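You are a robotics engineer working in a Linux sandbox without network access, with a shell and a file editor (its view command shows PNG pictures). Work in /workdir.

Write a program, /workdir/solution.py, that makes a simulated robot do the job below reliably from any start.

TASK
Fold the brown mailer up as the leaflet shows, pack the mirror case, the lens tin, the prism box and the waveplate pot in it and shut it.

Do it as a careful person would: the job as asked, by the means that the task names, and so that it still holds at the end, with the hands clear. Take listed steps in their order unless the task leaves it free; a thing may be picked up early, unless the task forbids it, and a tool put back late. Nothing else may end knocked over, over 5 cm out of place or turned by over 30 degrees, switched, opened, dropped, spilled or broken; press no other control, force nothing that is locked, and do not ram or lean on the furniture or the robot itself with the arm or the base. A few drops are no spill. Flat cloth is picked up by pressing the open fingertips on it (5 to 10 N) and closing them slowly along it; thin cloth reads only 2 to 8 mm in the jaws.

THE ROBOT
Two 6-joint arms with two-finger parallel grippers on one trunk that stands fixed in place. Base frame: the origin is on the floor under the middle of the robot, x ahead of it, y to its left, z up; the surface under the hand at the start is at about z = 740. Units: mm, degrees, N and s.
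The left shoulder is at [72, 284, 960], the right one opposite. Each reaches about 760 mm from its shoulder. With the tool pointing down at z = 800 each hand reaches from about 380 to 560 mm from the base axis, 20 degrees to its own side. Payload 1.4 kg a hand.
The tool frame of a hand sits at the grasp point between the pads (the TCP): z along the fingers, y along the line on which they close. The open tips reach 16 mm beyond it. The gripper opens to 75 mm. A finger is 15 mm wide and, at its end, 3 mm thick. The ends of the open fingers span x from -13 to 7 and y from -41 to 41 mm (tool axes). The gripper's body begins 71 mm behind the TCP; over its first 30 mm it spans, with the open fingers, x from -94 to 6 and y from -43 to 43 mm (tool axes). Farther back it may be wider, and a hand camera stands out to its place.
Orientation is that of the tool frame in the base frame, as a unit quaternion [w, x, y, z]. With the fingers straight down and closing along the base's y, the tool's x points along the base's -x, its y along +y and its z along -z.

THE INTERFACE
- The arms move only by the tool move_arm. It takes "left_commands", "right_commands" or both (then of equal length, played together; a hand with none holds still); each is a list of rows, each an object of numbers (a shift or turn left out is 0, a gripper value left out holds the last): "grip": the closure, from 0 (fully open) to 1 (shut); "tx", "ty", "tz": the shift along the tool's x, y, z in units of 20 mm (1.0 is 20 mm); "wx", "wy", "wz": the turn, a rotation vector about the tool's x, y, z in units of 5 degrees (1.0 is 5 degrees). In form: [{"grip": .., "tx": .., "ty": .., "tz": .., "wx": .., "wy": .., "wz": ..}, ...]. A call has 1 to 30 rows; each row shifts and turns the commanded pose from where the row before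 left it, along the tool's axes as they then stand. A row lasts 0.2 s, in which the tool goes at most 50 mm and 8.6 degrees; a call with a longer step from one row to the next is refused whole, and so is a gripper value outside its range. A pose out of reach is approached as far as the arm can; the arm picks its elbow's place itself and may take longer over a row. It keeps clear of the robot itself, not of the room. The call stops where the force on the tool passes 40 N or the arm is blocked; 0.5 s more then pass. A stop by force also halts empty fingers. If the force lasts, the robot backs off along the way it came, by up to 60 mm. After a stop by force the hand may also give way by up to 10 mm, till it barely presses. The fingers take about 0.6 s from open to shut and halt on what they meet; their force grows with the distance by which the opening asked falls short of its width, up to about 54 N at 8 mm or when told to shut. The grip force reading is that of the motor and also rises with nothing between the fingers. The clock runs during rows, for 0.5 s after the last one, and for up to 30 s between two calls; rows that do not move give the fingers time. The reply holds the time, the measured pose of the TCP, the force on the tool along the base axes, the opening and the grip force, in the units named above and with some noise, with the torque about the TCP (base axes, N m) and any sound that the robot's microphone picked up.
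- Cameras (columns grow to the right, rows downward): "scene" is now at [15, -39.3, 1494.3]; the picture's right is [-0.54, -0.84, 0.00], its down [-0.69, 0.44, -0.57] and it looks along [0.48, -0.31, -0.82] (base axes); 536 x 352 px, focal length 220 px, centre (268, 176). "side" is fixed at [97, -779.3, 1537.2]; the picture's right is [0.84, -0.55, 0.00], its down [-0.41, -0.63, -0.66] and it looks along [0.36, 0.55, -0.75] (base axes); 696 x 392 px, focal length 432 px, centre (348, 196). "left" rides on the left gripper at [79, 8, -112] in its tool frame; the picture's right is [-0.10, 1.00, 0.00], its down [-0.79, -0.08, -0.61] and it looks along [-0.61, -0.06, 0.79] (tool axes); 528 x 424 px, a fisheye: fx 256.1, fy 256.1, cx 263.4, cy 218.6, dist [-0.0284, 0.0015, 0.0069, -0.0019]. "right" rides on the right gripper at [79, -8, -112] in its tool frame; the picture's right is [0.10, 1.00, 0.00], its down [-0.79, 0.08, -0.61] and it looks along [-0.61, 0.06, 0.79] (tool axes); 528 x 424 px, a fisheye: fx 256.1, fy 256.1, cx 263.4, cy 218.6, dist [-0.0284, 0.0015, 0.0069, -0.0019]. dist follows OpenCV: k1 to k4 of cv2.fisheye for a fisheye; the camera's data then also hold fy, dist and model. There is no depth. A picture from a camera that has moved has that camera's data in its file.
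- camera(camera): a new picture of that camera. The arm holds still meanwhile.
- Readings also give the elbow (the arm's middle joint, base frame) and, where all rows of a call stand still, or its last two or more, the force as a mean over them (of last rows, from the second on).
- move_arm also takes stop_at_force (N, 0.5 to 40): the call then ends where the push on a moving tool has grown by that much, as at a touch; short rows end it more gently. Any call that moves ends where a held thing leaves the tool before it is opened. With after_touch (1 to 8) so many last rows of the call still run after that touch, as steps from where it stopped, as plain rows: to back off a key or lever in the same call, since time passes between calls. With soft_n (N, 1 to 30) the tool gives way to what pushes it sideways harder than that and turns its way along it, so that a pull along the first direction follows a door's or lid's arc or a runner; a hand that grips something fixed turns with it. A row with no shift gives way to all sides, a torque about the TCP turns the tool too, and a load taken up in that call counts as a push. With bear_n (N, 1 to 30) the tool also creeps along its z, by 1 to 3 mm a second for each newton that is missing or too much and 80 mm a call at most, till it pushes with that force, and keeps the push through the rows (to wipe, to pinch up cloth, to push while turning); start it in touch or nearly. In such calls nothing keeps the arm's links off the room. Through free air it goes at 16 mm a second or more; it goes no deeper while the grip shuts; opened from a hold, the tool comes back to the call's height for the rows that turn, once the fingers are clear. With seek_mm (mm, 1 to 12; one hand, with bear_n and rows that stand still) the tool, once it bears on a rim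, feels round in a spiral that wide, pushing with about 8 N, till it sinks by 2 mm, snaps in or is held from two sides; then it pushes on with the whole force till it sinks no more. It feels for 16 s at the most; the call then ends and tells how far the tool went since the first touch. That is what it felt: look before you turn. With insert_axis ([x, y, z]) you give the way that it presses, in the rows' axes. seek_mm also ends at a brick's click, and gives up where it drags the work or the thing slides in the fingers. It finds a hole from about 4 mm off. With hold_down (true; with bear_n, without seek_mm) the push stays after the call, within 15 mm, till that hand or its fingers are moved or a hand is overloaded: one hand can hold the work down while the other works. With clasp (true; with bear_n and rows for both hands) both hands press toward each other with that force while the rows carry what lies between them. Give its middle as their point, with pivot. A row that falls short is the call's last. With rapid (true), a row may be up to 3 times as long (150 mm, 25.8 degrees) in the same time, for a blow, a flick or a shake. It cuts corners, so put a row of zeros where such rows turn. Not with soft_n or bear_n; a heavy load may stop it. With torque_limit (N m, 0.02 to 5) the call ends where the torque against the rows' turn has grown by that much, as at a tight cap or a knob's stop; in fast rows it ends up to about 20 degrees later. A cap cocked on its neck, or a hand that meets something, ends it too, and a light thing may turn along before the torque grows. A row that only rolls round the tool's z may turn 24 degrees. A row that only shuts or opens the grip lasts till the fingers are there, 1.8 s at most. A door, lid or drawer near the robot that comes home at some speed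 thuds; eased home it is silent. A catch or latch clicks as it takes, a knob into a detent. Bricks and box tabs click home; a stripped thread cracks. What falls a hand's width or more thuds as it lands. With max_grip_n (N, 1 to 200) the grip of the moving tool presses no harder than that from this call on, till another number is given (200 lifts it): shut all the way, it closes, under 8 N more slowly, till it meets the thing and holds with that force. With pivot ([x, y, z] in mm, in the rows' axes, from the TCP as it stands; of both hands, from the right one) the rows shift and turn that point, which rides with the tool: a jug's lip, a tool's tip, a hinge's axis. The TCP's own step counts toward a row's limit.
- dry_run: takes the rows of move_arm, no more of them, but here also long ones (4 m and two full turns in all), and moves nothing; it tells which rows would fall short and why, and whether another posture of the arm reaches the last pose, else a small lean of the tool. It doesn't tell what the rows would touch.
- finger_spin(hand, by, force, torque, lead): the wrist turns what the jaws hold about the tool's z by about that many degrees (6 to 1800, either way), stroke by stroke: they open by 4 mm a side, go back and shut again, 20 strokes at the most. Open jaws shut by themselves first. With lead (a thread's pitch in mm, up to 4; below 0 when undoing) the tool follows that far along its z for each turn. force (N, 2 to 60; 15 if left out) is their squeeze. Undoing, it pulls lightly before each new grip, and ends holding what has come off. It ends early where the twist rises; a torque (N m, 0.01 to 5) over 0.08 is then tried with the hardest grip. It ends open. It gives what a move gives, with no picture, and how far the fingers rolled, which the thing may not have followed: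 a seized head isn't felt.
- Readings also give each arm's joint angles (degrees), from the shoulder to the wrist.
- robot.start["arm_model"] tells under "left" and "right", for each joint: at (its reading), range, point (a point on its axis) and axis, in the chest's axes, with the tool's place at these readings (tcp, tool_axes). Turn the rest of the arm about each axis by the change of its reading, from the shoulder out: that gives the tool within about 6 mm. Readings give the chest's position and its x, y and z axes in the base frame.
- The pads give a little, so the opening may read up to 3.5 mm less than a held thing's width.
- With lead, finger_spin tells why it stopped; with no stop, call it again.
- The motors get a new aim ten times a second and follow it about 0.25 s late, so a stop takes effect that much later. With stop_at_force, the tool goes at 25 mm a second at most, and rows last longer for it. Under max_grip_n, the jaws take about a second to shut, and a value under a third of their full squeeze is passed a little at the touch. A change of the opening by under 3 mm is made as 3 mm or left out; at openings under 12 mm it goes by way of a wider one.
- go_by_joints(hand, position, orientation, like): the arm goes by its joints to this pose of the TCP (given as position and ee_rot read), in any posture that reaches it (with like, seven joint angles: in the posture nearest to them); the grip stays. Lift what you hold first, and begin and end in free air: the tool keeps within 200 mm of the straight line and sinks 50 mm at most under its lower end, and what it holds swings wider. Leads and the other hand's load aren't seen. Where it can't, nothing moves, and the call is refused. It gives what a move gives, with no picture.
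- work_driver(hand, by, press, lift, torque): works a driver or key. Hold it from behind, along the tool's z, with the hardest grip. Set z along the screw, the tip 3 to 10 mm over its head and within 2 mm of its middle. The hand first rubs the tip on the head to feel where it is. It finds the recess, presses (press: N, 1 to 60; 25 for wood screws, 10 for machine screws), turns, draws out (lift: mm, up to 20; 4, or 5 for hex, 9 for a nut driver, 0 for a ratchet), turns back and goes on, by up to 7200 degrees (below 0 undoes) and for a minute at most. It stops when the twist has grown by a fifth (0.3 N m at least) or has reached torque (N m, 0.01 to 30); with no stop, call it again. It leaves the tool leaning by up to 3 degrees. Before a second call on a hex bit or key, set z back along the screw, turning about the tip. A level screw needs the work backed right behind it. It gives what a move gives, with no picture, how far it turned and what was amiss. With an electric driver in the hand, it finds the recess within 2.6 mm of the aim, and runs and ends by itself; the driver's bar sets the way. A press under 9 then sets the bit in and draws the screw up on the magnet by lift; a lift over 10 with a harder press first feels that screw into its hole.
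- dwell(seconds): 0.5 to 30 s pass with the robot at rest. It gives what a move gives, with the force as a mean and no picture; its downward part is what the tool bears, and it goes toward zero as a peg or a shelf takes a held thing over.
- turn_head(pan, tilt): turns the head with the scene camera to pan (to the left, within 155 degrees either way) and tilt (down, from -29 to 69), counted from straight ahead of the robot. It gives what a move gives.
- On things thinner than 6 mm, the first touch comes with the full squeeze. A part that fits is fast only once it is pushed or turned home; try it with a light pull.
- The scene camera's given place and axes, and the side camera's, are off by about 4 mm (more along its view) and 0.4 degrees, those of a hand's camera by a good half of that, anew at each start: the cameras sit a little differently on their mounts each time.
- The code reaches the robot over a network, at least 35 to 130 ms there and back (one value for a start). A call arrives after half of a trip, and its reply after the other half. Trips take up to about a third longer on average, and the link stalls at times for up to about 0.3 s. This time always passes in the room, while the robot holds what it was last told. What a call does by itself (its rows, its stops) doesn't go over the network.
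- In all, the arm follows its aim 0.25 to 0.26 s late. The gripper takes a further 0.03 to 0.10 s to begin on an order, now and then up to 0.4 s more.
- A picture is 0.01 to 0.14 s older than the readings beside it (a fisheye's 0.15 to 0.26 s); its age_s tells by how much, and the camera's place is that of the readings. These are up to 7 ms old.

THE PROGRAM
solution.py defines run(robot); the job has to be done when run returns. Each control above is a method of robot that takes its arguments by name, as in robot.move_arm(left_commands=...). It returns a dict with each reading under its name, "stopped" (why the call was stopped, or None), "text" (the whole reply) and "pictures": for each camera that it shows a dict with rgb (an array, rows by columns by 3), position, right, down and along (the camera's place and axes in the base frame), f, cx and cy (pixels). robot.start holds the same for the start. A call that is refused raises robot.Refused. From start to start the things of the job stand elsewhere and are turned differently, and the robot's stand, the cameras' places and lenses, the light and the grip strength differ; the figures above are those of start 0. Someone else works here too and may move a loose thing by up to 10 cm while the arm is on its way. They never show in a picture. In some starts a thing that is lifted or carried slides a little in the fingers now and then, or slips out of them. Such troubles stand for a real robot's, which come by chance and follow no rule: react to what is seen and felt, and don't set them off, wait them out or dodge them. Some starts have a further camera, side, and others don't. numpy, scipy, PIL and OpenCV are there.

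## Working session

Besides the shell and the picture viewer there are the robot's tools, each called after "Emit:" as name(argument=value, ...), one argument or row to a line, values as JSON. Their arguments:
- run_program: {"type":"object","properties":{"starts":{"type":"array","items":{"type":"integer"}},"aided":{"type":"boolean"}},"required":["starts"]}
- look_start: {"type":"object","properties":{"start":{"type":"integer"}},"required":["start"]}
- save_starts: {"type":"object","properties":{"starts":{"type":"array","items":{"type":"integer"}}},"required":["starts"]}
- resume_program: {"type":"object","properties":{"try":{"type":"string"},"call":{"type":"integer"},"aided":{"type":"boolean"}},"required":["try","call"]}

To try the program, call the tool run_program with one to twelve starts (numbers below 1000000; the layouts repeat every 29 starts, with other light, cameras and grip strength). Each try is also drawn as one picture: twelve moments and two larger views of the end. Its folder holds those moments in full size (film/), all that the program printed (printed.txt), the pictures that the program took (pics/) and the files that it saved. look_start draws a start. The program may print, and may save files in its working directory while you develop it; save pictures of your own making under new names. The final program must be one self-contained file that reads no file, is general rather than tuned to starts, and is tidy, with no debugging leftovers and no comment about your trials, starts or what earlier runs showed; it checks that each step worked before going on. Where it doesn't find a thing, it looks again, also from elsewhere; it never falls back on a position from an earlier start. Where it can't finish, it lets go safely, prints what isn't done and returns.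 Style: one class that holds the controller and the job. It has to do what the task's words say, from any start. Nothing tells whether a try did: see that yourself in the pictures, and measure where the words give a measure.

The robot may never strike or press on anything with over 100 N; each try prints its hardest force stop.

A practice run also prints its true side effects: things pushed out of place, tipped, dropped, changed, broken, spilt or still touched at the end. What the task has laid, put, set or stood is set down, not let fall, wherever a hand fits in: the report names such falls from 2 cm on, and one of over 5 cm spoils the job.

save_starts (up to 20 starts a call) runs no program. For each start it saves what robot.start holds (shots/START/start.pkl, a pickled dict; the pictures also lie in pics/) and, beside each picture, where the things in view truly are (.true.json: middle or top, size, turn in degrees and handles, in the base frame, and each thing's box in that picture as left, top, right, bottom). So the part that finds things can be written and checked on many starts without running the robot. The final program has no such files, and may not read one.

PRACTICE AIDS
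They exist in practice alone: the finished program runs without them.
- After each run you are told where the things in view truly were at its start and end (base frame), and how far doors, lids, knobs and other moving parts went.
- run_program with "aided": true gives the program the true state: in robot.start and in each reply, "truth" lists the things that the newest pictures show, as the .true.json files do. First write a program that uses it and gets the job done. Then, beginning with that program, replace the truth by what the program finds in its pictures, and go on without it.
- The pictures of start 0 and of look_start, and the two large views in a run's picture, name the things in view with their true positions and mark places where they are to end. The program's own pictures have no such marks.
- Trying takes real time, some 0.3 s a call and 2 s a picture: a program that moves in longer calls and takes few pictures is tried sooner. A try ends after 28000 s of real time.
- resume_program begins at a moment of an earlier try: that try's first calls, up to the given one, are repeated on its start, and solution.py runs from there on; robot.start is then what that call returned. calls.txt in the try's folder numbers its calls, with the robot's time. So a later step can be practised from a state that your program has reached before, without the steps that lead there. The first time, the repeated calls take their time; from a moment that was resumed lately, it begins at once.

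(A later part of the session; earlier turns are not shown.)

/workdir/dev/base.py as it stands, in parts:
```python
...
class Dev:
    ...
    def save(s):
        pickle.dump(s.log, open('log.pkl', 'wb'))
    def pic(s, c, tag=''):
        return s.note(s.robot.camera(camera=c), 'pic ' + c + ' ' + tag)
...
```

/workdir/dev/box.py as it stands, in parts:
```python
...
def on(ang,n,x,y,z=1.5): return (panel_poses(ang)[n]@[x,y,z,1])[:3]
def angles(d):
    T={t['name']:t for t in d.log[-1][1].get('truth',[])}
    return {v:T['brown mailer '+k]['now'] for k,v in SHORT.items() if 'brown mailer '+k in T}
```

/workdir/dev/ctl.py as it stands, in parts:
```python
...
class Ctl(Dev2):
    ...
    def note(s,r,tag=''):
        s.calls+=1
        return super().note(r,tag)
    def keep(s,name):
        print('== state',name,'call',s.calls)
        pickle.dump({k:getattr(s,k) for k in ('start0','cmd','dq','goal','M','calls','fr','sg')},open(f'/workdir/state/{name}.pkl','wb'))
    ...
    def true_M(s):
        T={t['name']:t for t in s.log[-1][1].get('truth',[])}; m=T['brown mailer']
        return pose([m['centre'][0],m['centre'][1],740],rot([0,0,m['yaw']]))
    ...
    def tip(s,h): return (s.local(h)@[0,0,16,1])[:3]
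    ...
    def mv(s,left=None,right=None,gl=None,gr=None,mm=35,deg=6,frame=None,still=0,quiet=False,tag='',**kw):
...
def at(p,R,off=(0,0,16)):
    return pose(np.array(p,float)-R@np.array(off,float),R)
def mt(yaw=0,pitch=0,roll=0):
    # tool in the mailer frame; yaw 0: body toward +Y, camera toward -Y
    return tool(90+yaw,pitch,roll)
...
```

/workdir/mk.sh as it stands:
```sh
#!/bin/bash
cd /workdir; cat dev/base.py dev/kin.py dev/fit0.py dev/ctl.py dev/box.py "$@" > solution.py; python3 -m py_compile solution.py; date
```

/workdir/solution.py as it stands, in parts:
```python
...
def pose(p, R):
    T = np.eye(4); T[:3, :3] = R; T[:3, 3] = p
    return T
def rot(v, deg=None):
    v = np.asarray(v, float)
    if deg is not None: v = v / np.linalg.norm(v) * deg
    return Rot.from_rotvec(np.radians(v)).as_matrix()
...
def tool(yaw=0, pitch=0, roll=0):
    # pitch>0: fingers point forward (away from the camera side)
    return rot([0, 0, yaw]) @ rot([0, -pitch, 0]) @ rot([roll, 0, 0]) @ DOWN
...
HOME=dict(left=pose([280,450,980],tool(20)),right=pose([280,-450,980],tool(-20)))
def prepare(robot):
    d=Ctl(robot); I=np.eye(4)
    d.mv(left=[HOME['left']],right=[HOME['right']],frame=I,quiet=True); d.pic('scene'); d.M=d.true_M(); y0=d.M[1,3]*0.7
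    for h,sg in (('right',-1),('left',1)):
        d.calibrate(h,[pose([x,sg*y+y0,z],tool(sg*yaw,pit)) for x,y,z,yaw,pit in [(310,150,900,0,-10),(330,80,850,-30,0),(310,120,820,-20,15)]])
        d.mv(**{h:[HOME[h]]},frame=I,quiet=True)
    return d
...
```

Emit:
resume_program(
  try="runs/008_start7",
  call=34,
  aided=true,
)

```text
start 7: the program ran to its end; ended at 106 s after 50 calls; force stops 0; side effects: wj mailer is still touched; picture: runs/009_start7/film.png
truly, at the start (base frame, mm): brown mailer middle [325.0, -87.0, 741.0], turned -95.0 degrees; mirror case middle [441.0, 304.0, 749.0], turned -98.0 degrees; brown mailer inside top [329.0, -87.0, 743.0], turned -95.0 degrees; lens tin middle [351.0, 282.0, 749.0], turned -175.0 degrees; prism box middle [318.0, -484.0, 749.0], turned 102.0 degrees; waveplate pot middle [517.0, -318.0, 749.0], turned -139.0 degrees; brown mailer left front ear middle [240.0, 55.0, 741.0], turned to -0.0 degrees (shut 90.0, open 0.0); brown mailer left outer wall middle [337.0, 52.0, 741.0], turned to 0.0 degrees (shut 90.0, open 0.0); brown mailer left wall top middle [340.0, 87.0, 741.0], turned to 0.0 degrees (shut 90.0, open 0.0); brown mailer left inner wall middle [342.0, 121.0, 741.0], turned to 0.0 degrees (shut 90.0, open 0.0); brown mailer front wall middle [227.0, -79.0, 741.0], turned to 0.0 degrees (shut 90.0, open 0.0); brown mailer right outer wall middle [313.0, -227.0, 741.0], turned to 0.0 degrees (shut 90.0, open 0.0); brown mailer right front ear middle [217.0, -213.0, 741.0], turned to -0.0 degrees (shut 90.0, open 0.0); brown mailer right wall top middle [310.0, -261.0, 741.0], turned to 0.0 degrees (shut 90.0, open 0.0); brown mailer right inner wall middle [307.0,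 -295.0, 741.0], turned to 0.0 degrees (shut 90.0, open 0.0); brown mailer left back ear middle [433.0, 39.0, 741.0], turned to 0.0 degrees (shut 90.0, open 0.0)
truly, at the end (base frame, mm): brown mailer middle [325.0, -85.0, 741.0], turned -95.0 degrees; mirror case middle [441.0, 304.0, 749.0], turned -98.0 degrees; brown mailer inside top [329.0, -86.0, 743.0], turned -95.0 degrees; lens tin middle [351.0, 282.0, 749.0], turned -175.0 degrees; prism box middle [318.0, -484.0, 749.0], turned 102.0 degrees; waveplate pot middle [517.0, -318.0, 749.0], turned -139.0 degrees; brown mailer right inner wall middle [309.0, -294.0, 742.0], turned to 0.1 degrees (shut 90.0, open 0.0); brown mailer left outer wall middle [337.0, 54.0, 742.0], turned to 0.1 degrees (shut 90.0, open 0.0); brown mailer right wall top middle [311.0, -260.0, 742.0], turned to -0.1 degrees (shut 90.0, open 0.0); brown mailer left wall top middle [339.0, 89.0, 742.0], turned to -0.0 degrees (shut 90.0, open 0.0); brown mailer back wall middle [423.0, -93.0, 741.0], turned to 0.0 degrees (shut 90.0, open 0.0); brown mailer front wall middle [228.0, -78.0, 742.0], turned to 0.1 degrees (shut 90.0, open 0.0); brown mailer left back ear middle [433.0, 41.0, 742.0], turned to 0.0 degrees (shut 90.0, open 0.0); brown mailer left front ear middle [240.0, 57.0, 742.0], turned to 0.0 degrees (shut 90.0, open 0.0); brown mailer right outer wall middle [314.0, -225.0, 742.0], turned to 0.0 degrees (shut 90.0, open 0.0); brown mailer left inner wall middle [342.0, 123.0, 742.0], turned to -0.0 degrees (shut 90.0, open 0.0)
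truly, parts that move: brown mailer left front ear turns from 90 (shut) to 0 (open) degrees: -0 at the start, -0 to -0 on the way, 0 at the end; brown mailer left outer wall turns from 90 (shut) to 0 (open) degrees: 0 at the start, 0 to 0.1 on the way, 0.1 at the end; brown mailer left wall top turns from 90 (shut) to 0 (open) degrees: 0 at the start, 0 to 0 on the way, -0 at the end; brown mailer left inner wall turns from 90 (shut) to 0 (open) degrees: 0 at the start, 0 to 0 on the way, -0 at the end; brown mailer front wall turns from 90 (shut) to 0 (open) degrees: 0 at the start, 0 to 0.1 on the way, 0.1 at the end; brown mailer right outer wall turns from 90 (shut) to 0 (open) degrees: 0 at the start, 0 to 3.1 on the way, 0 at the end; brown mailer right front ear turns from 90 (shut) to 0 (open) degrees: -0 at the start, -0 to -0 on the way, -0 at the end; brown mailer right wall top turns from 90 (shut) to 0 (open) degrees: 0 at the start, -0.1 to 8.2 on the way, -0.1 at the end
closed10
  tip [245.8  -0.6] tip-edge [ 7.  -2.1] 0.0 -0.0 -0.0 F [8.8 6.3]
  tip [242.1  -0. ] tip-edge [ 3.3 -1.5] 0.0 0.0 0.0 F [ 5.3 -0.6]
  tip [241.7   3.7] tip-edge [ 3.  -1.2] 0.3 1.2 1.2 F [ 7.3 -1. ]
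  tip [241.3   7.7] tip-edge [ 2.9 -1.3] 0.6 2.8 2.7 F [ 7.4 -0.6]
  tip [240.7  11.9] tip-edge [ 2.8 -1.2] 1.1 4.2 4.0 F [ 7.5 -0.9]
  tip [239.5  16.5] tip-edge [ 2.4 -1.3] 1.1 6.3 6.1 F [7.5 0.2]
  tip [238.3  20.8] tip-edge [ 2.4 -1.2] 1.1 8.2 8.1 F [7.9 0.9]
  T  [325.0, -87.0, 741.0] -95.0 0 
open8
  tip [239.3  -0.3] tip-edge [ 0.5 -2.6] -0.0 0.2 0.5 F [5.6 1.5]
  tip [239.    2.3] tip-edge [ 0.3 -2.1] 0.6 0.6 0.8 F [ 6.1 -1.1]
  tip [238.4   6.5] tip-edge [-0.2 -2.2] 2.3 0.9 0.8 F [ 6.  -0.6]
  tip [238.2  10.5] tip-edge [-0.1 -2.2] 2.8 2.3 2.0 F [ 7.2 -1.1]
  tip [237.5  14.3] tip-edge [-0.3 -1.9] 3.0 3.7 3.4 F [ 6.5 -0.6]
  tip [236.4  19. ] tip-edge [-0.4 -2. ] 3.1 5.8 5.4 F [7.3 0.5]
  tip [235.5  22.6] tip-edge [-0.2 -2.1] 3.1 7.5 7.2 F [ 7.6 -0.5]
  T  [325.0, -87.0, 741.0] -95.0 0 
open25
  tip [240.7  -0. ] tip-edge [ 1.9 -2.2] -0.0 0.2 0.4 F [7.7 7.9]
  tip [240.2   0.6] tip-edge [ 1.4 -1.6] 0.0 0.2 0.4 F [7.2 2. ]
  tip [239.9   1.5] tip-edge [ 1.1 -1.2] 0.2 0.2 0.4 F [ 9.4 -1.7]
  tip [239.7   4.7] tip-edge [ 0.9 -0.9] 1.5 0.2 0.4 F [ 7.9 -0.8]
  tip [239.2   8.8] tip-edge [ 0.7 -1. ] 2.2 1.6 1.4 F [ 7.  -0.6]
  tip [238.4  12.3] tip-edge [ 0.3 -1. ] 2.2 3.2 2.9 F [ 9.  -0.9]
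  tip [237.5  17. ] tip-edge [ 0.2 -0.8] 2.5 4.9 4.7 F [8.1 0.1]
  T  [325.0, -86.0, 741.0] -95.0 0 RI=1
edge+x
  tip [243.7   0.4] tip-edge [ 4.9 -2.2] 0.0 0.4 0.6 F [8.6 9.8]
  tip [243.4   0.8] tip-edge [ 4.6 -1.7] 0.0 0.4 0.5 F [8.  2.7]
  tip [243.3   1. ] tip-edge [ 4.5 -1.4] -0.0 0.3 0.5 F [ 7.6 -0.8]
  tip [243.1   3.1] tip-edge [ 4.4 -1.1] 0.8 0.3 0.5 F [ 9.2 -1.3]
  tip [242.4   6.3] tip-edge [ 3.7 -0.9] 1.1 1.5 1.4 F [ 8.9 -0.3]
  tip [242.   10.6] tip-edge [ 3.8 -1.1] 1.1 3.5 3.4 F [ 8.8 -0.7]
  tip [240.5  14.5] tip-edge [ 3.3 -1.1] 0.0 6.3 6.4 F [ 9.5 -0.1]
  T  [325.0, -86.0, 741.0] -95.0 0 
edge-x
  tip [251.3   4.5] tip-edge [12.5  2.7] -0.0 0.1 0.2 F [17.8 23.4]
  tip [236.4   5.2] tip-edge [-2.4  3.7] 0.0 -0.1 0.1 F [7.8 7.3]
  tip [236.1   5.6] tip-edge [-2.7  4.1] 0.0 -0.1 0.1 F [9.7 6.8]
  tip [235.7   5.8] tip-edge [-3.1  4.3] 0.0 -0.1 0.1 F [9.6 2.6]
  tip [232.9   8.5] tip-edge [-5.9  7. ] 0.0 -0.1 0.1 F [ 7.1 -0.5]
  tip [209.9  17.2] tip-edge [-28.9  15.7] 0.0 -0.1 0.1 F [ 1.6 -0.8]
  T  [325.0, -85.0, 741.0] -95.0 0
```

```bash
cd /workdir; cat > dev/e4.py <<'EOF'
def run(robot):
    d = Ctl(robot,'/workdir/state/s7a.pkl')
    d.mv(left=[at([-60,0,-25],mt(-30,0,-10))],quiet=True)
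    def P(x,z,roll=10): return at([x,0,z],mt(0,0,roll))
    def rep(t):
        a=angles(d); print(t,'tip',d.tip('right')[[0,2]],'edge',on(a,'RI',238.8,0)[[0,2]],a['RO'],a['RT'],a['RI'],'F',(np.array(d.r['right_contact_force'])@d.M[:3,:3])[[0,2]],'t',d.r['clock'])
    def go(*w,mm=6): d.mv(right=[P(*v) for v in w],mm=mm,quiet=True); rep('go')
    def rest(n=1):
        for i in range(n): d.note(robot.dwell(seconds=3)); rep('rest')
    go((256,10),(256,-3),(222,-3))
    go((220,3),(214,20),(208,30,15),mm=4)
    go((200,40,22),(190,45,25))
    go((180,45,25)); go((172,45,25))
    d.pic('side'); d.pic('right')
    go((215,45,25)); rest(2); go((250,45,25)); rest(1)
    d.pic('side'); d.keep('s7b')
    d.save()
EOF
./mk.sh dev/e4.py
```

```text
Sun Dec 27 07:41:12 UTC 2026
```

Emit:
resume_program(
  try="runs/008_start7",
  call=34,
  aided=true,
)

```text
start 7: the program ran to its end; ended at 65 s after 14 calls; force stops 0; side effects: wj mailer is still touched; picture: runs/010_start7/film.png
truly, at the start (base frame, mm): brown mailer middle [325.0, -87.0, 741.0], turned -95.0 degrees; mirror case middle [441.0, 304.0, 749.0], turned -98.0 degrees; brown mailer inside top [329.0, -87.0, 743.0], turned -95.0 degrees; lens tin middle [351.0, 282.0, 749.0], turned -175.0 degrees; prism box middle [318.0, -484.0, 749.0], turned 102.0 degrees; waveplate pot middle [517.0, -318.0, 749.0], turned -139.0 degrees; brown mailer left front ear middle [240.0, 55.0, 741.0], turned to -0.0 degrees (shut 90.0, open 0.0); brown mailer left outer wall middle [337.0, 52.0, 741.0], turned to 0.0 degrees (shut 90.0, open 0.0); brown mailer left wall top middle [340.0, 87.0, 741.0], turned to 0.0 degrees (shut 90.0, open 0.0); brown mailer left inner wall middle [342.0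, 121.0, 741.0], turned to 0.0 degrees (shut 90.0, open 0.0); brown mailer front wall middle [227.0, -79.0, 741.0], turned to 0.0 degrees (shut 90.0, open 0.0); brown mailer right outer wall middle [313.0, -227.0, 741.0], turned to 0.0 degrees (shut 90.0, open 0.0); brown mailer right front ear middle [217.0, -213.0, 741.0], turned to -0.0 degrees (shut 90.0, open 0.0); brown mailer right wall top middle [310.0, -261.0, 741.0], turned to 0.0 degrees (shut 90.0, open 0.0); brown mailer right inner wall middle [307.0, -295.0, 741.0], turned to 0.0 degrees (shut 90.0, open 0.0); brown mailer left back ear middle [433.0, 39.0, 741.0], turned to 0.0 degrees (shut 90.0, open 0.0)
truly, at the end (base frame, mm): brown mailer middle [327.0, -78.0, 741.0], turned -94.0 degrees; mirror case middle [441.0, 304.0, 749.0], turned -98.0 degrees; brown mailer inside top [331.0, -79.0, 743.0], turned -94.0 degrees; lens tin middle [351.0, 282.0, 749.0], turned -175.0 degrees; prism box middle [318.0, -484.0, 749.0], turned 102.0 degrees; waveplate pot middle [517.0, -318.0, 749.0], turned -139.0 degrees; brown mailer right inner wall middle [311.0, -286.0, 750.0], turned to 14.0 degrees (shut 90.0, open 0.0); brown mailer left outer wall middle [338.0, 61.0, 742.0], turned to 0.0 degrees (shut 90.0, open 0.0); brown mailer right wall top middle [313.0, -253.0, 742.0], turned to 1.5 degrees (shut 90.0, open 0.0); brown mailer left wall top middle [341.0, 96.0, 742.0], turned to -0.0 degrees (shut 90.0, open 0.0); brown mailer front wall middle [230.0, -71.0, 742.0], turned to 0.1 degrees (shut 90.0, open 0.0); brown mailer back wall middle [425.0, -86.0, 741.0], turned to 0.0 degrees (shut 90.0, open 0.0); brown mailer left front ear middle [241.0, 64.0, 742.0], turned to 0.1 degrees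 (shut 90.0, open 0.0); brown mailer left back ear middle [434.0, 49.0, 742.0], turned to 0.1 degrees (shut 90.0, open 0.0); brown mailer right outer wall middle [316.0, -218.0, 741.0], turned to -0.0 degrees (shut 90.0, open 0.0); brown mailer left inner wall middle [343.0, 130.0, 742.0], turned to -0.0 degrees (shut 90.0, open 0.0)
truly, parts that move: brown mailer left front ear turns from 90 (shut) to 0 (open) degrees: -0 at the start, -0 to 0.1 on the way, 0.1 at the end; brown mailer left outer wall turns from 90 (shut) to 0 (open) degrees: 0 at the start, 0 to 0.3 on the way, 0 at the end; brown mailer left wall top turns from 90 (shut) to 0 (open) degrees: 0 at the start, 0 to 0 on the way, -0 at the end; brown mailer left inner wall turns from 90 (shut) to 0 (open) degrees: 0 at the start, 0 to 0 on the way, -0 at the end; brown mailer front wall turns from 90 (shut) to 0 (open) degrees: 0 at the start, 0 to 0.1 on the way, 0.1 at the end; brown mailer right outer wall turns from 90 (shut) to 0 (open) degrees: 0 at the start, -0.1 to 3.1 on the way, -0 at the end; brown mailer right front ear turns from 90 (shut) to 0 (open) degrees: -0 at the start, -0 to -0 on the way, 0 at the end; brown mailer right wall top turns from 90 (shut) to 0 (open) degrees: 0 at the start, 0 to 15.2 on the way, 1.5 at the end
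go tip [242.8  -0.7] edge [238.8   1.5] 0.0 -0.0 0.0 F [5.8 4.9] t 43.9
go tip [238.   26.4] edge [234.8  27.3] 3.1 8.7 8.4 F [6.  1.3] t 46.5
go tip [226.7  39.5] edge [225.5  41. ] -0.0 15.2 23.1 F [9.1 3.8] t 47.9
go tip [219.1  42.5] edge [222.5  44.3] -0.1 14.2 28.6 F [11.7  5.9] t 48.8
go tip [212.3  45.2] edge [219.4  47.1] -0.1 11.0 36.0 F [12.7  9.1] t 49.8
go tip [219.4  42.3] edge [236.6  17.9] -0.0 1.5 14.0 F [-1.4  0.5] t 52.0
rest tip [218.7  42.5] edge [236.6  17.9] -0.0 1.5 14.0 F [-1.1  0.1] t 55.6
rest tip [218.7  42.5] edge [236.6  17.9] -0.0 1.5 14.0 F [-1.2 -0.5] t 59.1
go tip [249.9  43.6] edge [236.6  17.9] -0.0 1.5 14.0 F [-1.2  0.5] t 60.9
rest tip [250.1  43.5] edge [236.6  17.9] -0.0 1.5 14.0 F [-1.9  0.2] t 64.5
== state s7b call 48
```

```bash
cd /workdir; cat > dev/e4.py <<'EOF'
def run(robot):
    d = Ctl(robot,'/workdir/state/s7b.pkl')
    M0=d.M
    d.pic('scene'); d.M=d.true_M()
    def P(x,z,roll=10): return at([x,0,z],mt(0,0,roll))
    def rep(t):
        a=angles(d); print(t,'tip',d.tip('right')[[0,2]],'edge',on(a,'RI',238.8,0)[[0,2]],a['RO'],a['RT'],a['RI'],'F',(np.array(d.r['right_contact_force'])@d.M[:3,:3])[[0,2]],(np.linalg.inv(d.M)@d.true_M())[:2,3])
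    def go(*w,mm=8): d.mv(right=[P(*v) for v in w],mm=mm,quiet=True); rep('go')
    def arc(a,r,roll,c=176): return (c+r*np.cos(np.radians(a))+3*np.sin(np.radians(a)),1.5+r*np.sin(np.radians(a))-3*np.cos(np.radians(a)),roll)
    go((255,6,45),(238,6,45))
    go(arc(20,58,45),arc(35,56,45)); go(arc(50,54,45)); go(arc(70,52,40)); go(arc(90,50,30))
    go(arc(70,50,40),arc(50,52,45),arc(30,54,45),(238,6,45))
    go(arc(30,54,45),arc(50,52,45),arc(70,50,40),arc(90,50,30)); go(arc(110,50,15)); go(arc(135,50,0))
    go(arc(110,50,15),arc(90,50,30),arc(70,50,40),arc(50,52,45),arc(30,54,45))
    go(arc(50,52,45),arc(70,50,40),arc(90,50,30),arc(110,50,15),arc(135,50,0)); go(arc(160,50,-10)); go(arc(175,50,-10))
    d.pic('side')
    go(arc(160,50,-10),arc(135,50,0),arc(110,50,15),arc(90,50,30),arc(70,50,40),arc(50,52,45))
    d.note(robot.dwell(seconds=20)); rep('rest')
    d.pic('side'); d.keep('s7c')
    d.save()
EOF
./mk.sh dev/e4.py
```

```text
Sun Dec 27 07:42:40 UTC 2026
```

Emit:
resume_program(
  try="runs/010_start7",
  call=48,
  aided=true,
)

```text
start 7: the program ran to its end; ended at 115 s after 18 calls; force stops 0; side effects: wj mailer is still touched; picture: runs/011_start7/film.png
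truly, at the start (base frame, mm): brown mailer middle [325.0, -87.0, 741.0], turned -95.0 degrees; mirror case middle [441.0, 304.0, 749.0], turned -98.0 degrees; brown mailer inside top [329.0, -87.0, 743.0], turned -95.0 degrees; lens tin middle [351.0, 282.0, 749.0], turned -175.0 degrees; prism box middle [318.0, -484.0, 749.0], turned 102.0 degrees; waveplate pot middle [517.0, -318.0, 749.0], turned -139.0 degrees; brown mailer left front ear middle [240.0, 55.0, 741.0], turned to -0.0 degrees (shut 90.0, open 0.0); brown mailer left outer wall middle [337.0, 52.0, 741.0], turned to 0.0 degrees (shut 90.0, open 0.0); brown mailer left wall top middle [340.0, 87.0, 741.0], turned to 0.0 degrees (shut 90.0, open 0.0); brown mailer left inner wall middle [342.0, 121.0, 741.0], turned to 0.0 degrees (shut 90.0, open 0.0); brown mailer front wall middle [227.0, -79.0, 741.0], turned to 0.0 degrees (shut 90.0, open 0.0); brown mailer right outer wall middle [313.0, -227.0, 741.0], turned to 0.0 degrees (shut 90.0, open 0.0); brown mailer right front ear middle [217.0, -213.0, 741.0], turned to -0.0 degrees (shut 90.0, open 0.0); brown mailer right wall top middle [310.0, -261.0, 741.0], turned to 0.0 degrees (shut 90.0, open 0.0); brown mailer right inner wall middle [307.0, -295.0, 741.0], turned to 0.0 degrees (shut 90.0, open 0.0); brown mailer left back ear middle [433.0, 39.0, 741.0], turned to 0.0 degrees (shut 90.0, open 0.0)
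truly, at the end (base frame, mm): brown mailer middle [327.0, -79.0, 741.0], turned -94.0 degrees; mirror case middle [441.0, 304.0, 749.0], turned -98.0 degrees; brown mailer inside top [331.0, -79.0, 743.0], turned -94.0 degrees; lens tin middle [351.0, 282.0, 749.0], turned -175.0 degrees; prism box middle [318.0, -484.0, 749.0], turned 102.0 degrees; waveplate pot middle [517.0, -318.0, 749.0], turned -139.0 degrees; brown mailer right inner wall middle [313.0, -258.0, 774.0], turned to 80.8 degrees (shut 90.0, open 0.0); brown mailer right wall top middle [314.0, -253.0, 742.0], turned to 5.5 degrees (shut 90.0, open 0.0); brown mailer left outer wall middle [338.0, 61.0, 742.0], turned to 0.0 degrees (shut 90.0, open 0.0); brown mailer right outer wall middle [316.0, -218.0, 742.0], turned to 0.4 degrees (shut 90.0, open 0.0); brown mailer left wall top middle [341.0, 96.0, 742.0], turned to -0.0 degrees (shut 90.0, open 0.0); brown mailer front wall middle [230.0, -71.0, 742.0], turned to 0.1 degrees (shut 90.0, open 0.0); brown mailer back wall middle [425.0, -86.0, 741.0], turned to 0.0 degrees (shut 90.0, open 0.0); brown mailer left front ear middle [241.0, 63.0, 742.0], turned to 0.1 degrees (shut 90.0, open 0.0); brown mailer left back ear middle [434.0, 48.0, 742.0], turned to 0.1 degrees (shut 90.0, open 0.0); brown mailer right back ear middle [413.0, -220.0, 742.0], turned to 0.0 degrees (shut 90.0, open 0.0)
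truly, parts that move: brown mailer left front ear turns from 90 (shut) to 0 (open) degrees: -0 at the start, -0 to 0.1 on the way, 0.1 at the end; brown mailer left outer wall turns from 90 (shut) to 0 (open) degrees: 0 at the start, 0 to 0.3 on the way, 0 at the end; brown mailer left wall top turns from 90 (shut) to 0 (open) degrees: 0 at the start, 0 to 0 on the way, -0 at the end; brown mailer left inner wall turns from 90 (shut) to 0 (open) degrees: 0 at the start, 0 to 0 on the way, -0 at the end; brown mailer front wall turns from 90 (shut) to 0 (open) degrees: 0 at the start, 0 to 0.1 on the way, 0.1 at the end; brown mailer right outer wall turns from 90 (shut) to 0 (open) degrees: 0 at the start, -0.1 to 12.3 on the way, 0.4 at the end; brown mailer right front ear turns from 90 (shut) to 0 (open) degrees: -0 at the start, -0 to -0 on the way, 0 at the end; brown mailer right wall top turns from 90 (shut) to 0 (open) degrees: 0 at the start, 0 to 17.4 on the way, 5.5 at the end
go tip [237.3   4.4] edge [236.6  17.9] -0.0 1.5 14.0 F [ 0.1 -1.7] [0. 0.]
go tip [227.6  29. ] edge [227.5  41.8] 3.7 7.6 23.7 F [ 2.7 -1.6] [0. 0.]
go tip [220.1  38.6] edge [220.3  51.4] 4.4 11.1 29.8 F [ 4.  -0.3] [0. 0.]
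go tip [201.8  46.9] edge [206.2  68.5] 10.3 13.8 36.5 F [ 2.6 -0.4] [0. 0.]
go tip [189.7  47.8] edge [191.8  76.8] 12.3 16.7 45.6 F [ 3.7 -0.3] [0. 0.]
go tip [237.3   5.6] edge [233.3  28. ] 0.8 3.8 19.8 F [-0.7  0.6] [0. 0.]
go tip [189.3  47.7] edge [191.   76.8] 12.1 16.5 46.9 F [ 3.6 -0.1] [0. 0.]
go tip [173.1  47.5] edge [162.8  76.8] 11.6 17.4 73.4 F [ 3.2 -1.1] [0. 0.]
go tip [152.7  39.2] edge [136.6  54. ] 4.6 15.4 112.1 F [2.2 1.9] [0. 0.]
go tip [224.3  25.2] edge [206.5  56.9] 0.9 5.4 55.7 F [-1.9  1.7] [0. 0.]
go tip [148.7  39.1] edge [135.2  49.4] 2.4 12.8 119.1 F [1.1 2.2] [0. 0.]
go tip [137.2  22.3] edge [121.9  26.9] -0.0 12.8 144.1 F [2.8 2.7] [0. 0.]
go tip [132.8  11.8] edge [117.7  13.1] -0.0 16.3 154.5 F [1.6 3. ] [0. 0.]
go tip [212.1  38.5] edge [181.4  63.4] 0.4 5.6 80.8 F [-1.1  0.2] [0. 0.]
rest tip [212.1  38.5] edge [181.5  63.3] 0.4 5.5 80.8 F [-0.2  0.6] [1.  0.1]
== state s7c call 66
```

```bash
cd /workdir
cat > dev/e5.py <<'EOF'
def run(robot):
    d=prepare(robot); I=np.eye(4); d.keep('cal_%d'%round(d.M[0,3]))
    rng=np.random.default_rng(1)
    for h,sg in (('right',-1),('left',1)):
        n=0
        while n<14:
            T=pose([rng.uniform(260,460),sg*rng.uniform(-30,230)+d.M[1,3]*0.5,rng.uniform(810,900)],tool(sg*rng.uniform(-100,20),rng.uniform(-20,20),sg*rng.uniform(-40,20)))
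            cam=T@[79,0,-112,1]
            if cam[0]<220 and cam[2]<960: continue
            try: d.mv(**{h:[T]},frame=I,quiet=True,still=2)
            except RuntimeError: continue
            d.pic(h,'cal'); n+=1
        # loaded
        R=mt(-sg*50,10,0)
        d.mv(**{h:[at([-sg*40,0,100],R),at([-sg*40,0,25],R)]},quiet=True,**{'g'+h[0]:1})
        for z in (15,0,-15,-30):
            d.mv(**{h:[at([-sg*40,0,z],R)]},still=3,mm=8); d.pic(h,'load')
        d.mv(**{h:[at([-sg*40,0,100],R)]},quiet=True,**{'g'+h[0]:0})
        d.mv(**{h:[HOME[h]]},frame=I,quiet=True)
    d.pic('scene','end')
    if abs(d.M[0,3]-378)<3:
        d.mv(left=[pose([440,70,1060],tool(-30,0))],frame=I)
        for g in (1,0):
          for sp in (0,-90):
            d.mv(right=[pose([440,20,870],tool(40,70)@rot([0,0,sp]))] if sp else [pose([400,-300,950],tool(20,40)),pose([440,20,900],tool(40,60))],gr=g,frame=I,still=3); d.pic('left','grip'); d.pic('side','grip')
    d.save()
EOF
./mk.sh dev/e5.py
```

```text
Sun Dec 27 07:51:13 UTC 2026
```

Emit:
run_program(
  starts=[24,7,14],
  aided=true,
)

```text
start 24: the program crashed; ended at 141 s after 101 calls; force stops 0; side effects: none; picture: runs/012_start24/film.png
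truly, at the start (base frame, mm): brown mailer middle [378.0, -29.0, 741.0], turned -79.0 degrees; mirror case middle [577.0, 299.0, 749.0], turned -42.0 degrees; brown mailer inside top [382.0, -28.0, 743.0], turned -79.0 degrees; lens tin middle [486.0, 336.0, 749.0], turned 67.0 degrees; prism box middle [292.0, -280.0, 749.0], turned 128.0 degrees; waveplate pot middle [483.0, -475.0, 749.0], turned -160.0 degrees; brown mailer left outer wall middle [351.0, 108.0, 741.0], turned to 0.0 degrees (shut 90.0, open 0.0); brown mailer left wall top middle [345.0, 143.0, 741.0], turned to 0.0 degrees (shut 90.0, open 0.0); brown mailer right front ear middle [308.0, -180.0, 741.0], turned to -0.0 degrees (shut 90.0, open 0.0); brown mailer left front ear middle [257.0, 85.0, 741.0], turned to -0.0 degrees (shut 90.0, open 0.0); brown mailer left inner wall middle [338.0, 176.0, 741.0], turned to 0.0 degrees (shut 90.0, open 0.0); brown mailer front wall middle [282.0, -48.0, 741.0], turned to 0.0 degrees (shut 90.0, open 0.0); brown mailer right outer wall middle [404.0, -167.0, 741.0], turned to 0.0 degrees (shut 90.0, open 0.0); brown mailer right wall top middle [411.0, -201.0, 741.0], turned to 0.0 degrees (shut 90.0, open 0.0); brown mailer left back ear middle [447.0, 122.0, 741.0], turned to 0.0 degrees (shut 90.0, open 0.0); brown mailer right inner wall middle [417.0, -235.0, 741.0], turned to 0.0 degrees (shut 90.0, open 0.0)
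truly, at the end (base frame, mm): brown mailer middle [380.0, -29.0, 742.0], turned -79.0 degrees; mirror case middle [577.0, 299.0, 749.0], turned -42.0 degrees; brown mailer inside top [384.0, -28.0, 743.0], turned -79.0 degrees; lens tin middle [486.0, 336.0, 749.0], turned 67.0 degrees; prism box middle [292.0, -280.0, 749.0], turned 128.0 degrees; waveplate pot middle [483.0, -475.0, 749.0], turned -160.0 degrees; brown mailer right inner wall middle [419.0, -234.0, 742.0], turned to -0.0 degrees (shut 90.0, open 0.0); brown mailer right front ear middle [310.0, -179.0, 742.0], turned to 0.0 degrees (shut 90.0, open 0.0); brown mailer right wall top middle [413.0, -201.0, 742.0], turned to -0.0 degrees (shut 90.0, open 0.0); brown mailer left inner wall middle [341.0, 177.0, 742.0], turned to -0.0 degrees (shut 90.0, open 0.0); brown mailer right outer wall middle [406.0, -166.0, 742.0], turned to 0.0 degrees (shut 90.0, open 0.0); brown mailer left wall top middle [347.0, 143.0, 742.0], turned to -0.0 degrees (shut 90.0, open 0.0); brown mailer left outer wall middle [354.0, 109.0, 742.0], turned to 0.0 degrees (shut 90.0, open 0.0); brown mailer left front ear middle [260.0, 86.0, 742.0], turned to 0.0 degrees (shut 90.0, open 0.0); brown mailer right back ear middle [500.0, -143.0, 742.0], turned to 0.0 degrees (shut 90.0, open 0.0); brown mailer left back ear middle [450.0, 122.0, 742.0], turned to 0.0 degrees (shut 90.0, open 0.0)
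truly, parts that move: brown mailer left outer wall turns from 90 (shut) to 0 (open) degrees: 0 at the start, 0 to 0.1 on the way, 0 at the end; brown mailer left wall top turns from 90 (shut) to 0 (open) degrees: 0 at the start, 0 to 0 on the way, -0 at the end; brown mailer right front ear turns from 90 (shut) to 0 (open) degrees: -0 at the start, -0 to -0 on the way, 0 at the end; brown mailer left front ear turns from 90 (shut) to 0 (open) degrees: -0 at the start, -0 to -0 on the way, 0 at the end; brown mailer left inner wall turns from 90 (shut) to 0 (open) degrees: 0 at the start, 0 to 0 on the way, -0 at the end; brown mailer front wall turns from 90 (shut) to 0 (open) degrees: 0 at the start, 0 to 0.1 on the way, 0.1 at the end; brown mailer right outer wall turns from 90 (shut) to 0 (open) degrees: 0 at the start, 0 to 0.1 on the way, 0 at the end; brown mailer right wall top turns from 90 (shut) to 0 (open) degrees: 0 at the start, 0 to 0 on the way, -0 at the end
cal right 264 0.11 [-0.1  2.8 -2.9  2.5  1.  -1.4]
cal right 186 0.15 [-0.7  2.6 -2.8  3.   0.7 -1.9]
cal right 247 0.1 [-0.7  3.2 -2.5  2.1  0.4 -2.2]
cal left 222 0.06 [-0.3  0.9 -0.3 -0.7  0.4 -1.1]
cal left 232 0.09 [-0.3  1.1 -0.4 -0.3  0.5 -1.2]
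cal left 217 0.09 [-0.1  1.4 -0.4 -0.4  0.5 -1.5]
== state cal_378 call 22
 r #52 tip [39.3 -1.  14.9] err [-0.8 -1.  -0.1] F [0.6 0.2 0.5] w 0.0 
 r #54 tip [39.4 -0.8  0.6] err [-0.7 -0.8  0.6] F [-0.4 -0.1  1.2] w 0.0 
 r #56 tip [39.6 -0.8 -3.7] err [-0.4 -0.7 11.3] F [-0.1 -1.4  7.1] w 0.0 
 r #58 tip [39.7 -0.8 -5.1] err [-0.3 -0.7 24.9] F [ 1.6 -4.6 16. ] w 0.0 
 l #91 tip [-38.8  -1.1  15.6] err [ 1.2 -1.1  0.6] F [-0.9 -0.3  0.1] w 0.0 
 l #93 tip [-39.   -0.9   0.1] err [ 1.  -0.9  0.1] F [-0.2  0.2  1.3] w 0.0 
 l #95 tip [-38.6  -1.3  -0.8] err [ 1.4 -1.3 14.2] F [ 0.1 -0.7  7.5] w 0.0 
 l #97 tip [-38.8  -1.5  -1.7] err [ 1.3 -1.5 28.3] F [-2.4 -2.2 14.3] w 0.0 
Traceback (most recent call last):
  File "solution.py", line 304, in run
    d.mv(left=[pose([440,70,1060],tool(-30,0))],frame=I)
    ~~~~^^^^^^^^^^^^^^^^^^^^^^^^^^^^^^^^^^^^^^^^^^^^^^^^
  File "solution.py", line 229, in mv
    if e>0.5: raise RuntimeError(f'unreachable {h} {T[:3,3]} {q1} {e}')
              ^^^^^^^^^^^^^^^^^^^^^^^^^^^^^^^^^^^^^^^^^^^^^^^^^^^^^^^^^
RuntimeError: unreachable left [ 373.3  228.3 1026.7] [12.4 22.5 66.7 88.  90.   3.3] 15.341352531633895

start 7: the program ran to its end; ended at 132 s after 101 calls; force stops 0; side effects: none; picture: runs/012_start7/film.png
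truly, at the start (base frame, mm): brown mailer middle [325.0, -87.0, 741.0], turned -95.0 degrees; mirror case middle [441.0, 304.0, 749.0], turned -98.0 degrees; brown mailer inside top [329.0, -87.0, 743.0], turned -95.0 degrees; lens tin middle [351.0, 282.0, 749.0], turned -175.0 degrees; prism box middle [318.0, -484.0, 749.0], turned 102.0 degrees; waveplate pot middle [517.0, -318.0, 749.0], turned -139.0 degrees; brown mailer left front ear middle [240.0, 55.0, 741.0], turned to -0.0 degrees (shut 90.0, open 0.0); brown mailer left outer wall middle [337.0, 52.0, 741.0], turned to 0.0 degrees (shut 90.0, open 0.0); brown mailer left wall top middle [340.0, 87.0, 741.0], turned to 0.0 degrees (shut 90.0, open 0.0); brown mailer left inner wall middle [342.0, 121.0, 741.0], turned to 0.0 degrees (shut 90.0, open 0.0); brown mailer front wall middle [227.0, -79.0, 741.0], turned to 0.0 degrees (shut 90.0, open 0.0); brown mailer right outer wall middle [313.0, -227.0, 741.0], turned to 0.0 degrees (shut 90.0, open 0.0); brown mailer right front ear middle [217.0, -213.0, 741.0], turned to -0.0 degrees (shut 90.0, open 0.0); brown mailer right wall top middle [310.0, -261.0, 741.0], turned to 0.0 degrees (shut 90.0, open 0.0); brown mailer right inner wall middle [307.0, -295.0, 741.0], turned to 0.0 degrees (shut 90.0, open 0.0); brown mailer left back ear middle [433.0, 39.0, 741.0], turned to 0.0 degrees (shut 90.0, open 0.0)
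truly, at the end (base frame, mm): brown mailer middle [332.0, -88.0, 741.0], turned -95.0 degrees; mirror case middle [441.0, 304.0, 749.0], turned -98.0 degrees; brown mailer inside top [336.0, -88.0, 743.0], turned -95.0 degrees; lens tin middle [351.0, 282.0, 749.0], turned -175.0 degrees; prism box middle [318.0, -484.0, 749.0], turned 102.0 degrees; waveplate pot middle [517.0, -318.0, 749.0], turned -139.0 degrees; brown mailer right inner wall middle [314.0, -296.0, 742.0], turned to 0.0 degrees (shut 90.0, open 0.0); brown mailer right wall top middle [317.0, -262.0, 742.0], turned to 0.0 degrees (shut 90.0, open 0.0); brown mailer right outer wall middle [320.0, -227.0, 742.0], turned to 0.0 degrees (shut 90.0, open 0.0); brown mailer right front ear middle [224.0, -214.0, 742.0], turned to 0.0 degrees (shut 90.0, open 0.0); brown mailer right back ear middle [417.0, -230.0, 742.0], turned to 0.0 degrees (shut 90.0, open 0.0); brown mailer right lid wing middle [517.0, -224.0, 742.0], turned to 0.0 degrees (shut 90.0, open 0.0); brown mailer left inner wall middle [349.0, 121.0, 742.0], turned to -0.0 degrees (shut 90.0, open 0.0); brown mailer front wall middle [234.0, -79.0, 742.0], turned to 0.2 degrees (shut 90.0, open 0.0); brown mailer back wall middle [430.0, -96.0, 742.0], turned to 0.0 degrees (shut 90.0, open 0.0)
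truly, parts that move: brown mailer left front ear turns from 90 (shut) to 0 (open) degrees: -0 at the start, -0 to -0 on the way, 0 at the end; brown mailer left outer wall turns from 90 (shut) to 0 (open) degrees: 0 at the start, 0 to 0.1 on the way, 0 at the end; brown mailer left wall top turns from 90 (shut) to 0 (open) degrees: 0 at the start, 0 to 0 on the way, -0 at the end; brown mailer left inner wall turns from 90 (shut) to 0 (open) degrees: 0 at the start, 0 to 0 on the way, -0 at the end; brown mailer front wall turns from 90 (shut) to 0 (open) degrees: 0 at the start, 0 to 0.2 on the way, 0.2 at the end; brown mailer right outer wall turns from 90 (shut) to 0 (open) degrees: 0 at the start, 0 to 0 on the way, 0 at the end; brown mailer right front ear turns from 90 (shut) to 0 (open) degrees: -0 at the start, -0 to -0 on the way, 0 at the end; brown mailer right wall top turns from 90 (shut) to 0 (open) degrees: 0 at the start, 0 to 0 on the way, 0 at the end
cal right 249 0.11 [-0.1  0.8 -1.4  1.4  0.9  4.2]
cal right 205 0.09 [-0.6  0.4 -0.7  1.4  1.1  3.9]
cal right 210 0.1 [-0.4  0.4 -0.6  1.4  0.9  3.6]
cal left 283 0.13 [ 1.4 -4.2  6.  -8.  -0.6  0.9]
cal left 185 0.12 [ 1.4 -3.7  6.4 -8.3 -0.8  1. ]
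cal left 279 0.09 [ 2.1 -3.1  4.5 -6.7 -0.1  1.2]
== state cal_325 call 22
 r #52 tip [40.3 -0.6 15.1] err [ 0.3 -0.6  0.1] F [0.8 0.5 0.8] w 0.0 
 r #54 tip [40.7 -1.4  4.2] err [ 0.7 -1.4  4.2] F [ 0.8 -0.5  5.2] w 0.0 
 r #56 tip [40.5 -1.6  3. ] err [ 0.5 -1.5 18. ] F [ 2.3 -2.3 17.9] w 0.0 
 r #58 tip [40.5 -1.8  1.5] err [ 0.4 -1.6 31.5] F [ 3.  -5.1 31.8] w 0.0 
   >> left hand out of reach, approached as far as the arm can: row 6 (row 6: joint 4 at its end (1 is at the shoulder); short by 6.0 mm and 1.0 degrees)
 l #91 tip [-37.6  -2.3  11.7] err [ 2.3 -2.1 -3.3] F [0.5 0.5 0.5] w 0.0 
 l #93 tip [-37.8  -2.6   7.9] err [ 2.1 -2.5  7.9] F [-0.2 -0.8  6.7] w 0.0 
 l #95 tip [-37.8  -2.6   7.5] err [ 2.1 -2.5 22.5] F [-3.  -2.7 12.4] w 0.0 
 l #97 tip [-37.6  -2.9   7.1] err [ 2.3 -2.8 37.1] F [-3.6 -3.9 20.6] w 0.0

start 14: the program ran to its end; ended at 140 s after 101 calls; force stops 0; side effects: none; picture: runs/012_start14/film.png
truly, at the start (base frame, mm): brown mailer middle [361.0, -73.0, 741.0], turned -87.0 degrees; mirror case middle [383.0, 287.0, 749.0], turned 171.0 degrees; brown mailer inside top [365.0, -73.0, 743.0], turned -87.0 degrees; lens tin middle [254.0, 229.0, 749.0], turned -18.0 degrees; prism box middle [434.0, -528.0, 749.0], turned -136.0 degrees; waveplate pot middle [348.0, -389.0, 749.0], turned -166.0 degrees; brown mailer left front ear middle [258.0, 57.0, 741.0], turned to -0.0 degrees (shut 90.0, open 0.0); brown mailer right inner wall middle [371.0, -282.0, 741.0], turned to 0.0 degrees (shut 90.0, open 0.0); brown mailer right wall top middle [369.0, -248.0, 741.0], turned to 0.0 degrees (shut 90.0, open 0.0); brown mailer left outer wall middle [354.0, 67.0, 741.0], turned to 0.0 degrees (shut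 90.0, open 0.0); brown mailer left wall top middle [353.0, 102.0, 741.0], turned to 0.0 degrees (shut 90.0, open 0.0); brown mailer right outer wall middle [367.0, -213.0, 741.0], turned to 0.0 degrees (shut 90.0, open 0.0); brown mailer left inner wall middle [351.0, 136.0, 741.0], turned to 0.0 degrees (shut 90.0, open 0.0); brown mailer front wall middle [263.0, -78.0, 741.0], turned to 0.0 degrees (shut 90.0, open 0.0); brown mailer right back ear middle [464.0, -203.0, 741.0], turned to 0.0 degrees (shut 90.0, open 0.0); brown mailer right front ear middle [270.0, -212.0, 741.0], turned to -0.0 degrees (shut 90.0, open 0.0)
truly, at the end (base frame, mm): brown mailer middle [358.0, -70.0, 741.0], turned -88.0 degrees; mirror case middle [383.0, 287.0, 749.0], turned 171.0 degrees; brown mailer inside top [362.0, -70.0, 743.0], turned -88.0 degrees; lens tin middle [254.0, 229.0, 749.0], turned -18.0 degrees; prism box middle [434.0, -528.0, 749.0], turned -136.0 degrees; waveplate pot middle [348.0, -389.0, 749.0], turned -166.0 degrees; brown mailer right inner wall middle [367.0, -279.0, 742.0], turned to -0.0 degrees (shut 90.0, open 0.0); brown mailer right wall top middle [366.0, -245.0, 742.0], turned to -0.0 degrees (shut 90.0, open 0.0); brown mailer right front ear middle [267.0, -209.0, 742.0], turned to 0.0 degrees (shut 90.0, open 0.0); brown mailer right outer wall middle [364.0, -210.0, 742.0], turned to 0.0 degrees (shut 90.0, open 0.0); brown mailer right back ear middle [461.0, -201.0, 742.0], turned to 0.0 degrees (shut 90.0, open 0.0); brown mailer left inner wall middle [350.0, 139.0, 742.0], turned to -0.0 degrees (shut 90.0, open 0.0); brown mailer left wall top middle [351.0, 104.0, 742.0], turned to -0.0 degrees (shut 90.0, open 0.0); brown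 mailer front wall middle [261.0, -74.0, 742.0], turned to 0.1 degrees (shut 90.0, open 0.0); brown mailer left outer wall middle [353.0, 69.0, 742.0], turned to 0.0 degrees (shut 90.0, open 0.0)
truly, parts that move: brown mailer left front ear turns from 90 (shut) to 0 (open) degrees: -0 at the start, -0 to -0 on the way, 0 at the end; brown mailer right inner wall turns from 90 (shut) to 0 (open) degrees: 0 at the start, 0 to 0 on the way, -0 at the end; brown mailer right wall top turns from 90 (shut) to 0 (open) degrees: 0 at the start, 0 to 0 on the way, -0 at the end; brown mailer left outer wall turns from 90 (shut) to 0 (open) degrees: 0 at the start, 0 to 0 on the way, 0 at the end; brown mailer left wall top turns from 90 (shut) to 0 (open) degrees: 0 at the start, 0 to 0 on the way, -0 at the end; brown mailer right outer wall turns from 90 (shut) to 0 (open) degrees: 0 at the start, 0 to 0 on the way, 0 at the end; brown mailer left inner wall turns from 90 (shut) to 0 (open) degrees: 0 at the start, 0 to 0 on the way, -0 at the end; brown mailer front wall turns from 90 (shut) to 0 (open) degrees: 0 at the start, 0 to 0.1 on the way, 0.1 at the end
cal right 217 0.11 [-0.2  1.2 -1.5  1.1 -0.7 -1.9]
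cal right 214 0.13 [-0.4  1.  -1.1  1.4 -0.8 -2.1]
cal right 223 0.1 [-0.1  1.3 -1.3  1.3 -1.  -2.3]
cal left 231 0.08 [-0.6  1.8 -1.7  0.2 -0.2 -2.2]
cal left 190 0.07 [-0.6  2.2 -2.6  1.2 -0.3 -2.1]
cal left 221 0.09 [-0.3  2.  -2.   0.9 -0.3 -2.3]
== state cal_361 call 22
 r #52 tip [39.8  1.1 15.4] err [-0.2  1.   0.4] F [-0.3  0.5  1. ] w 0.0 
 r #54 tip [40.   0.6  2.1] err [0.1 0.5 2.1] F [-1.  -1.3  2.5] w 0.0 
 r #56 tip [40.3  0.2  0.8] err [ 0.4  0.2 15.8] F [ 1.2 -3.6 12.1] w 0.0 
 r #58 tip [39.8 -0.1  0.2] err [-0.1 -0.1 30.2] F [ 2.6 -5.3 22.7] w 0.0 
 l #91 tip [-38.9   0.3  17.2] err [1.  0.3 2.2] F [-0.8  0.6  0.7] w 0.0 
 l #93 tip [-39.7   0.2   1.4] err [0.3 0.2 1.4] F [0.3 0.4 0.5] w 0.0 
 l #95 tip [-39.9   0.5  -2.6] err [-0.   0.5 12.4] F [-1.3 -1.4  6.6] w 0.0 
 l #97 tip [-39.6   0.4  -3.5] err [ 0.4  0.4 26.5] F [-3.6 -2.3 12.4] w 0.0
```

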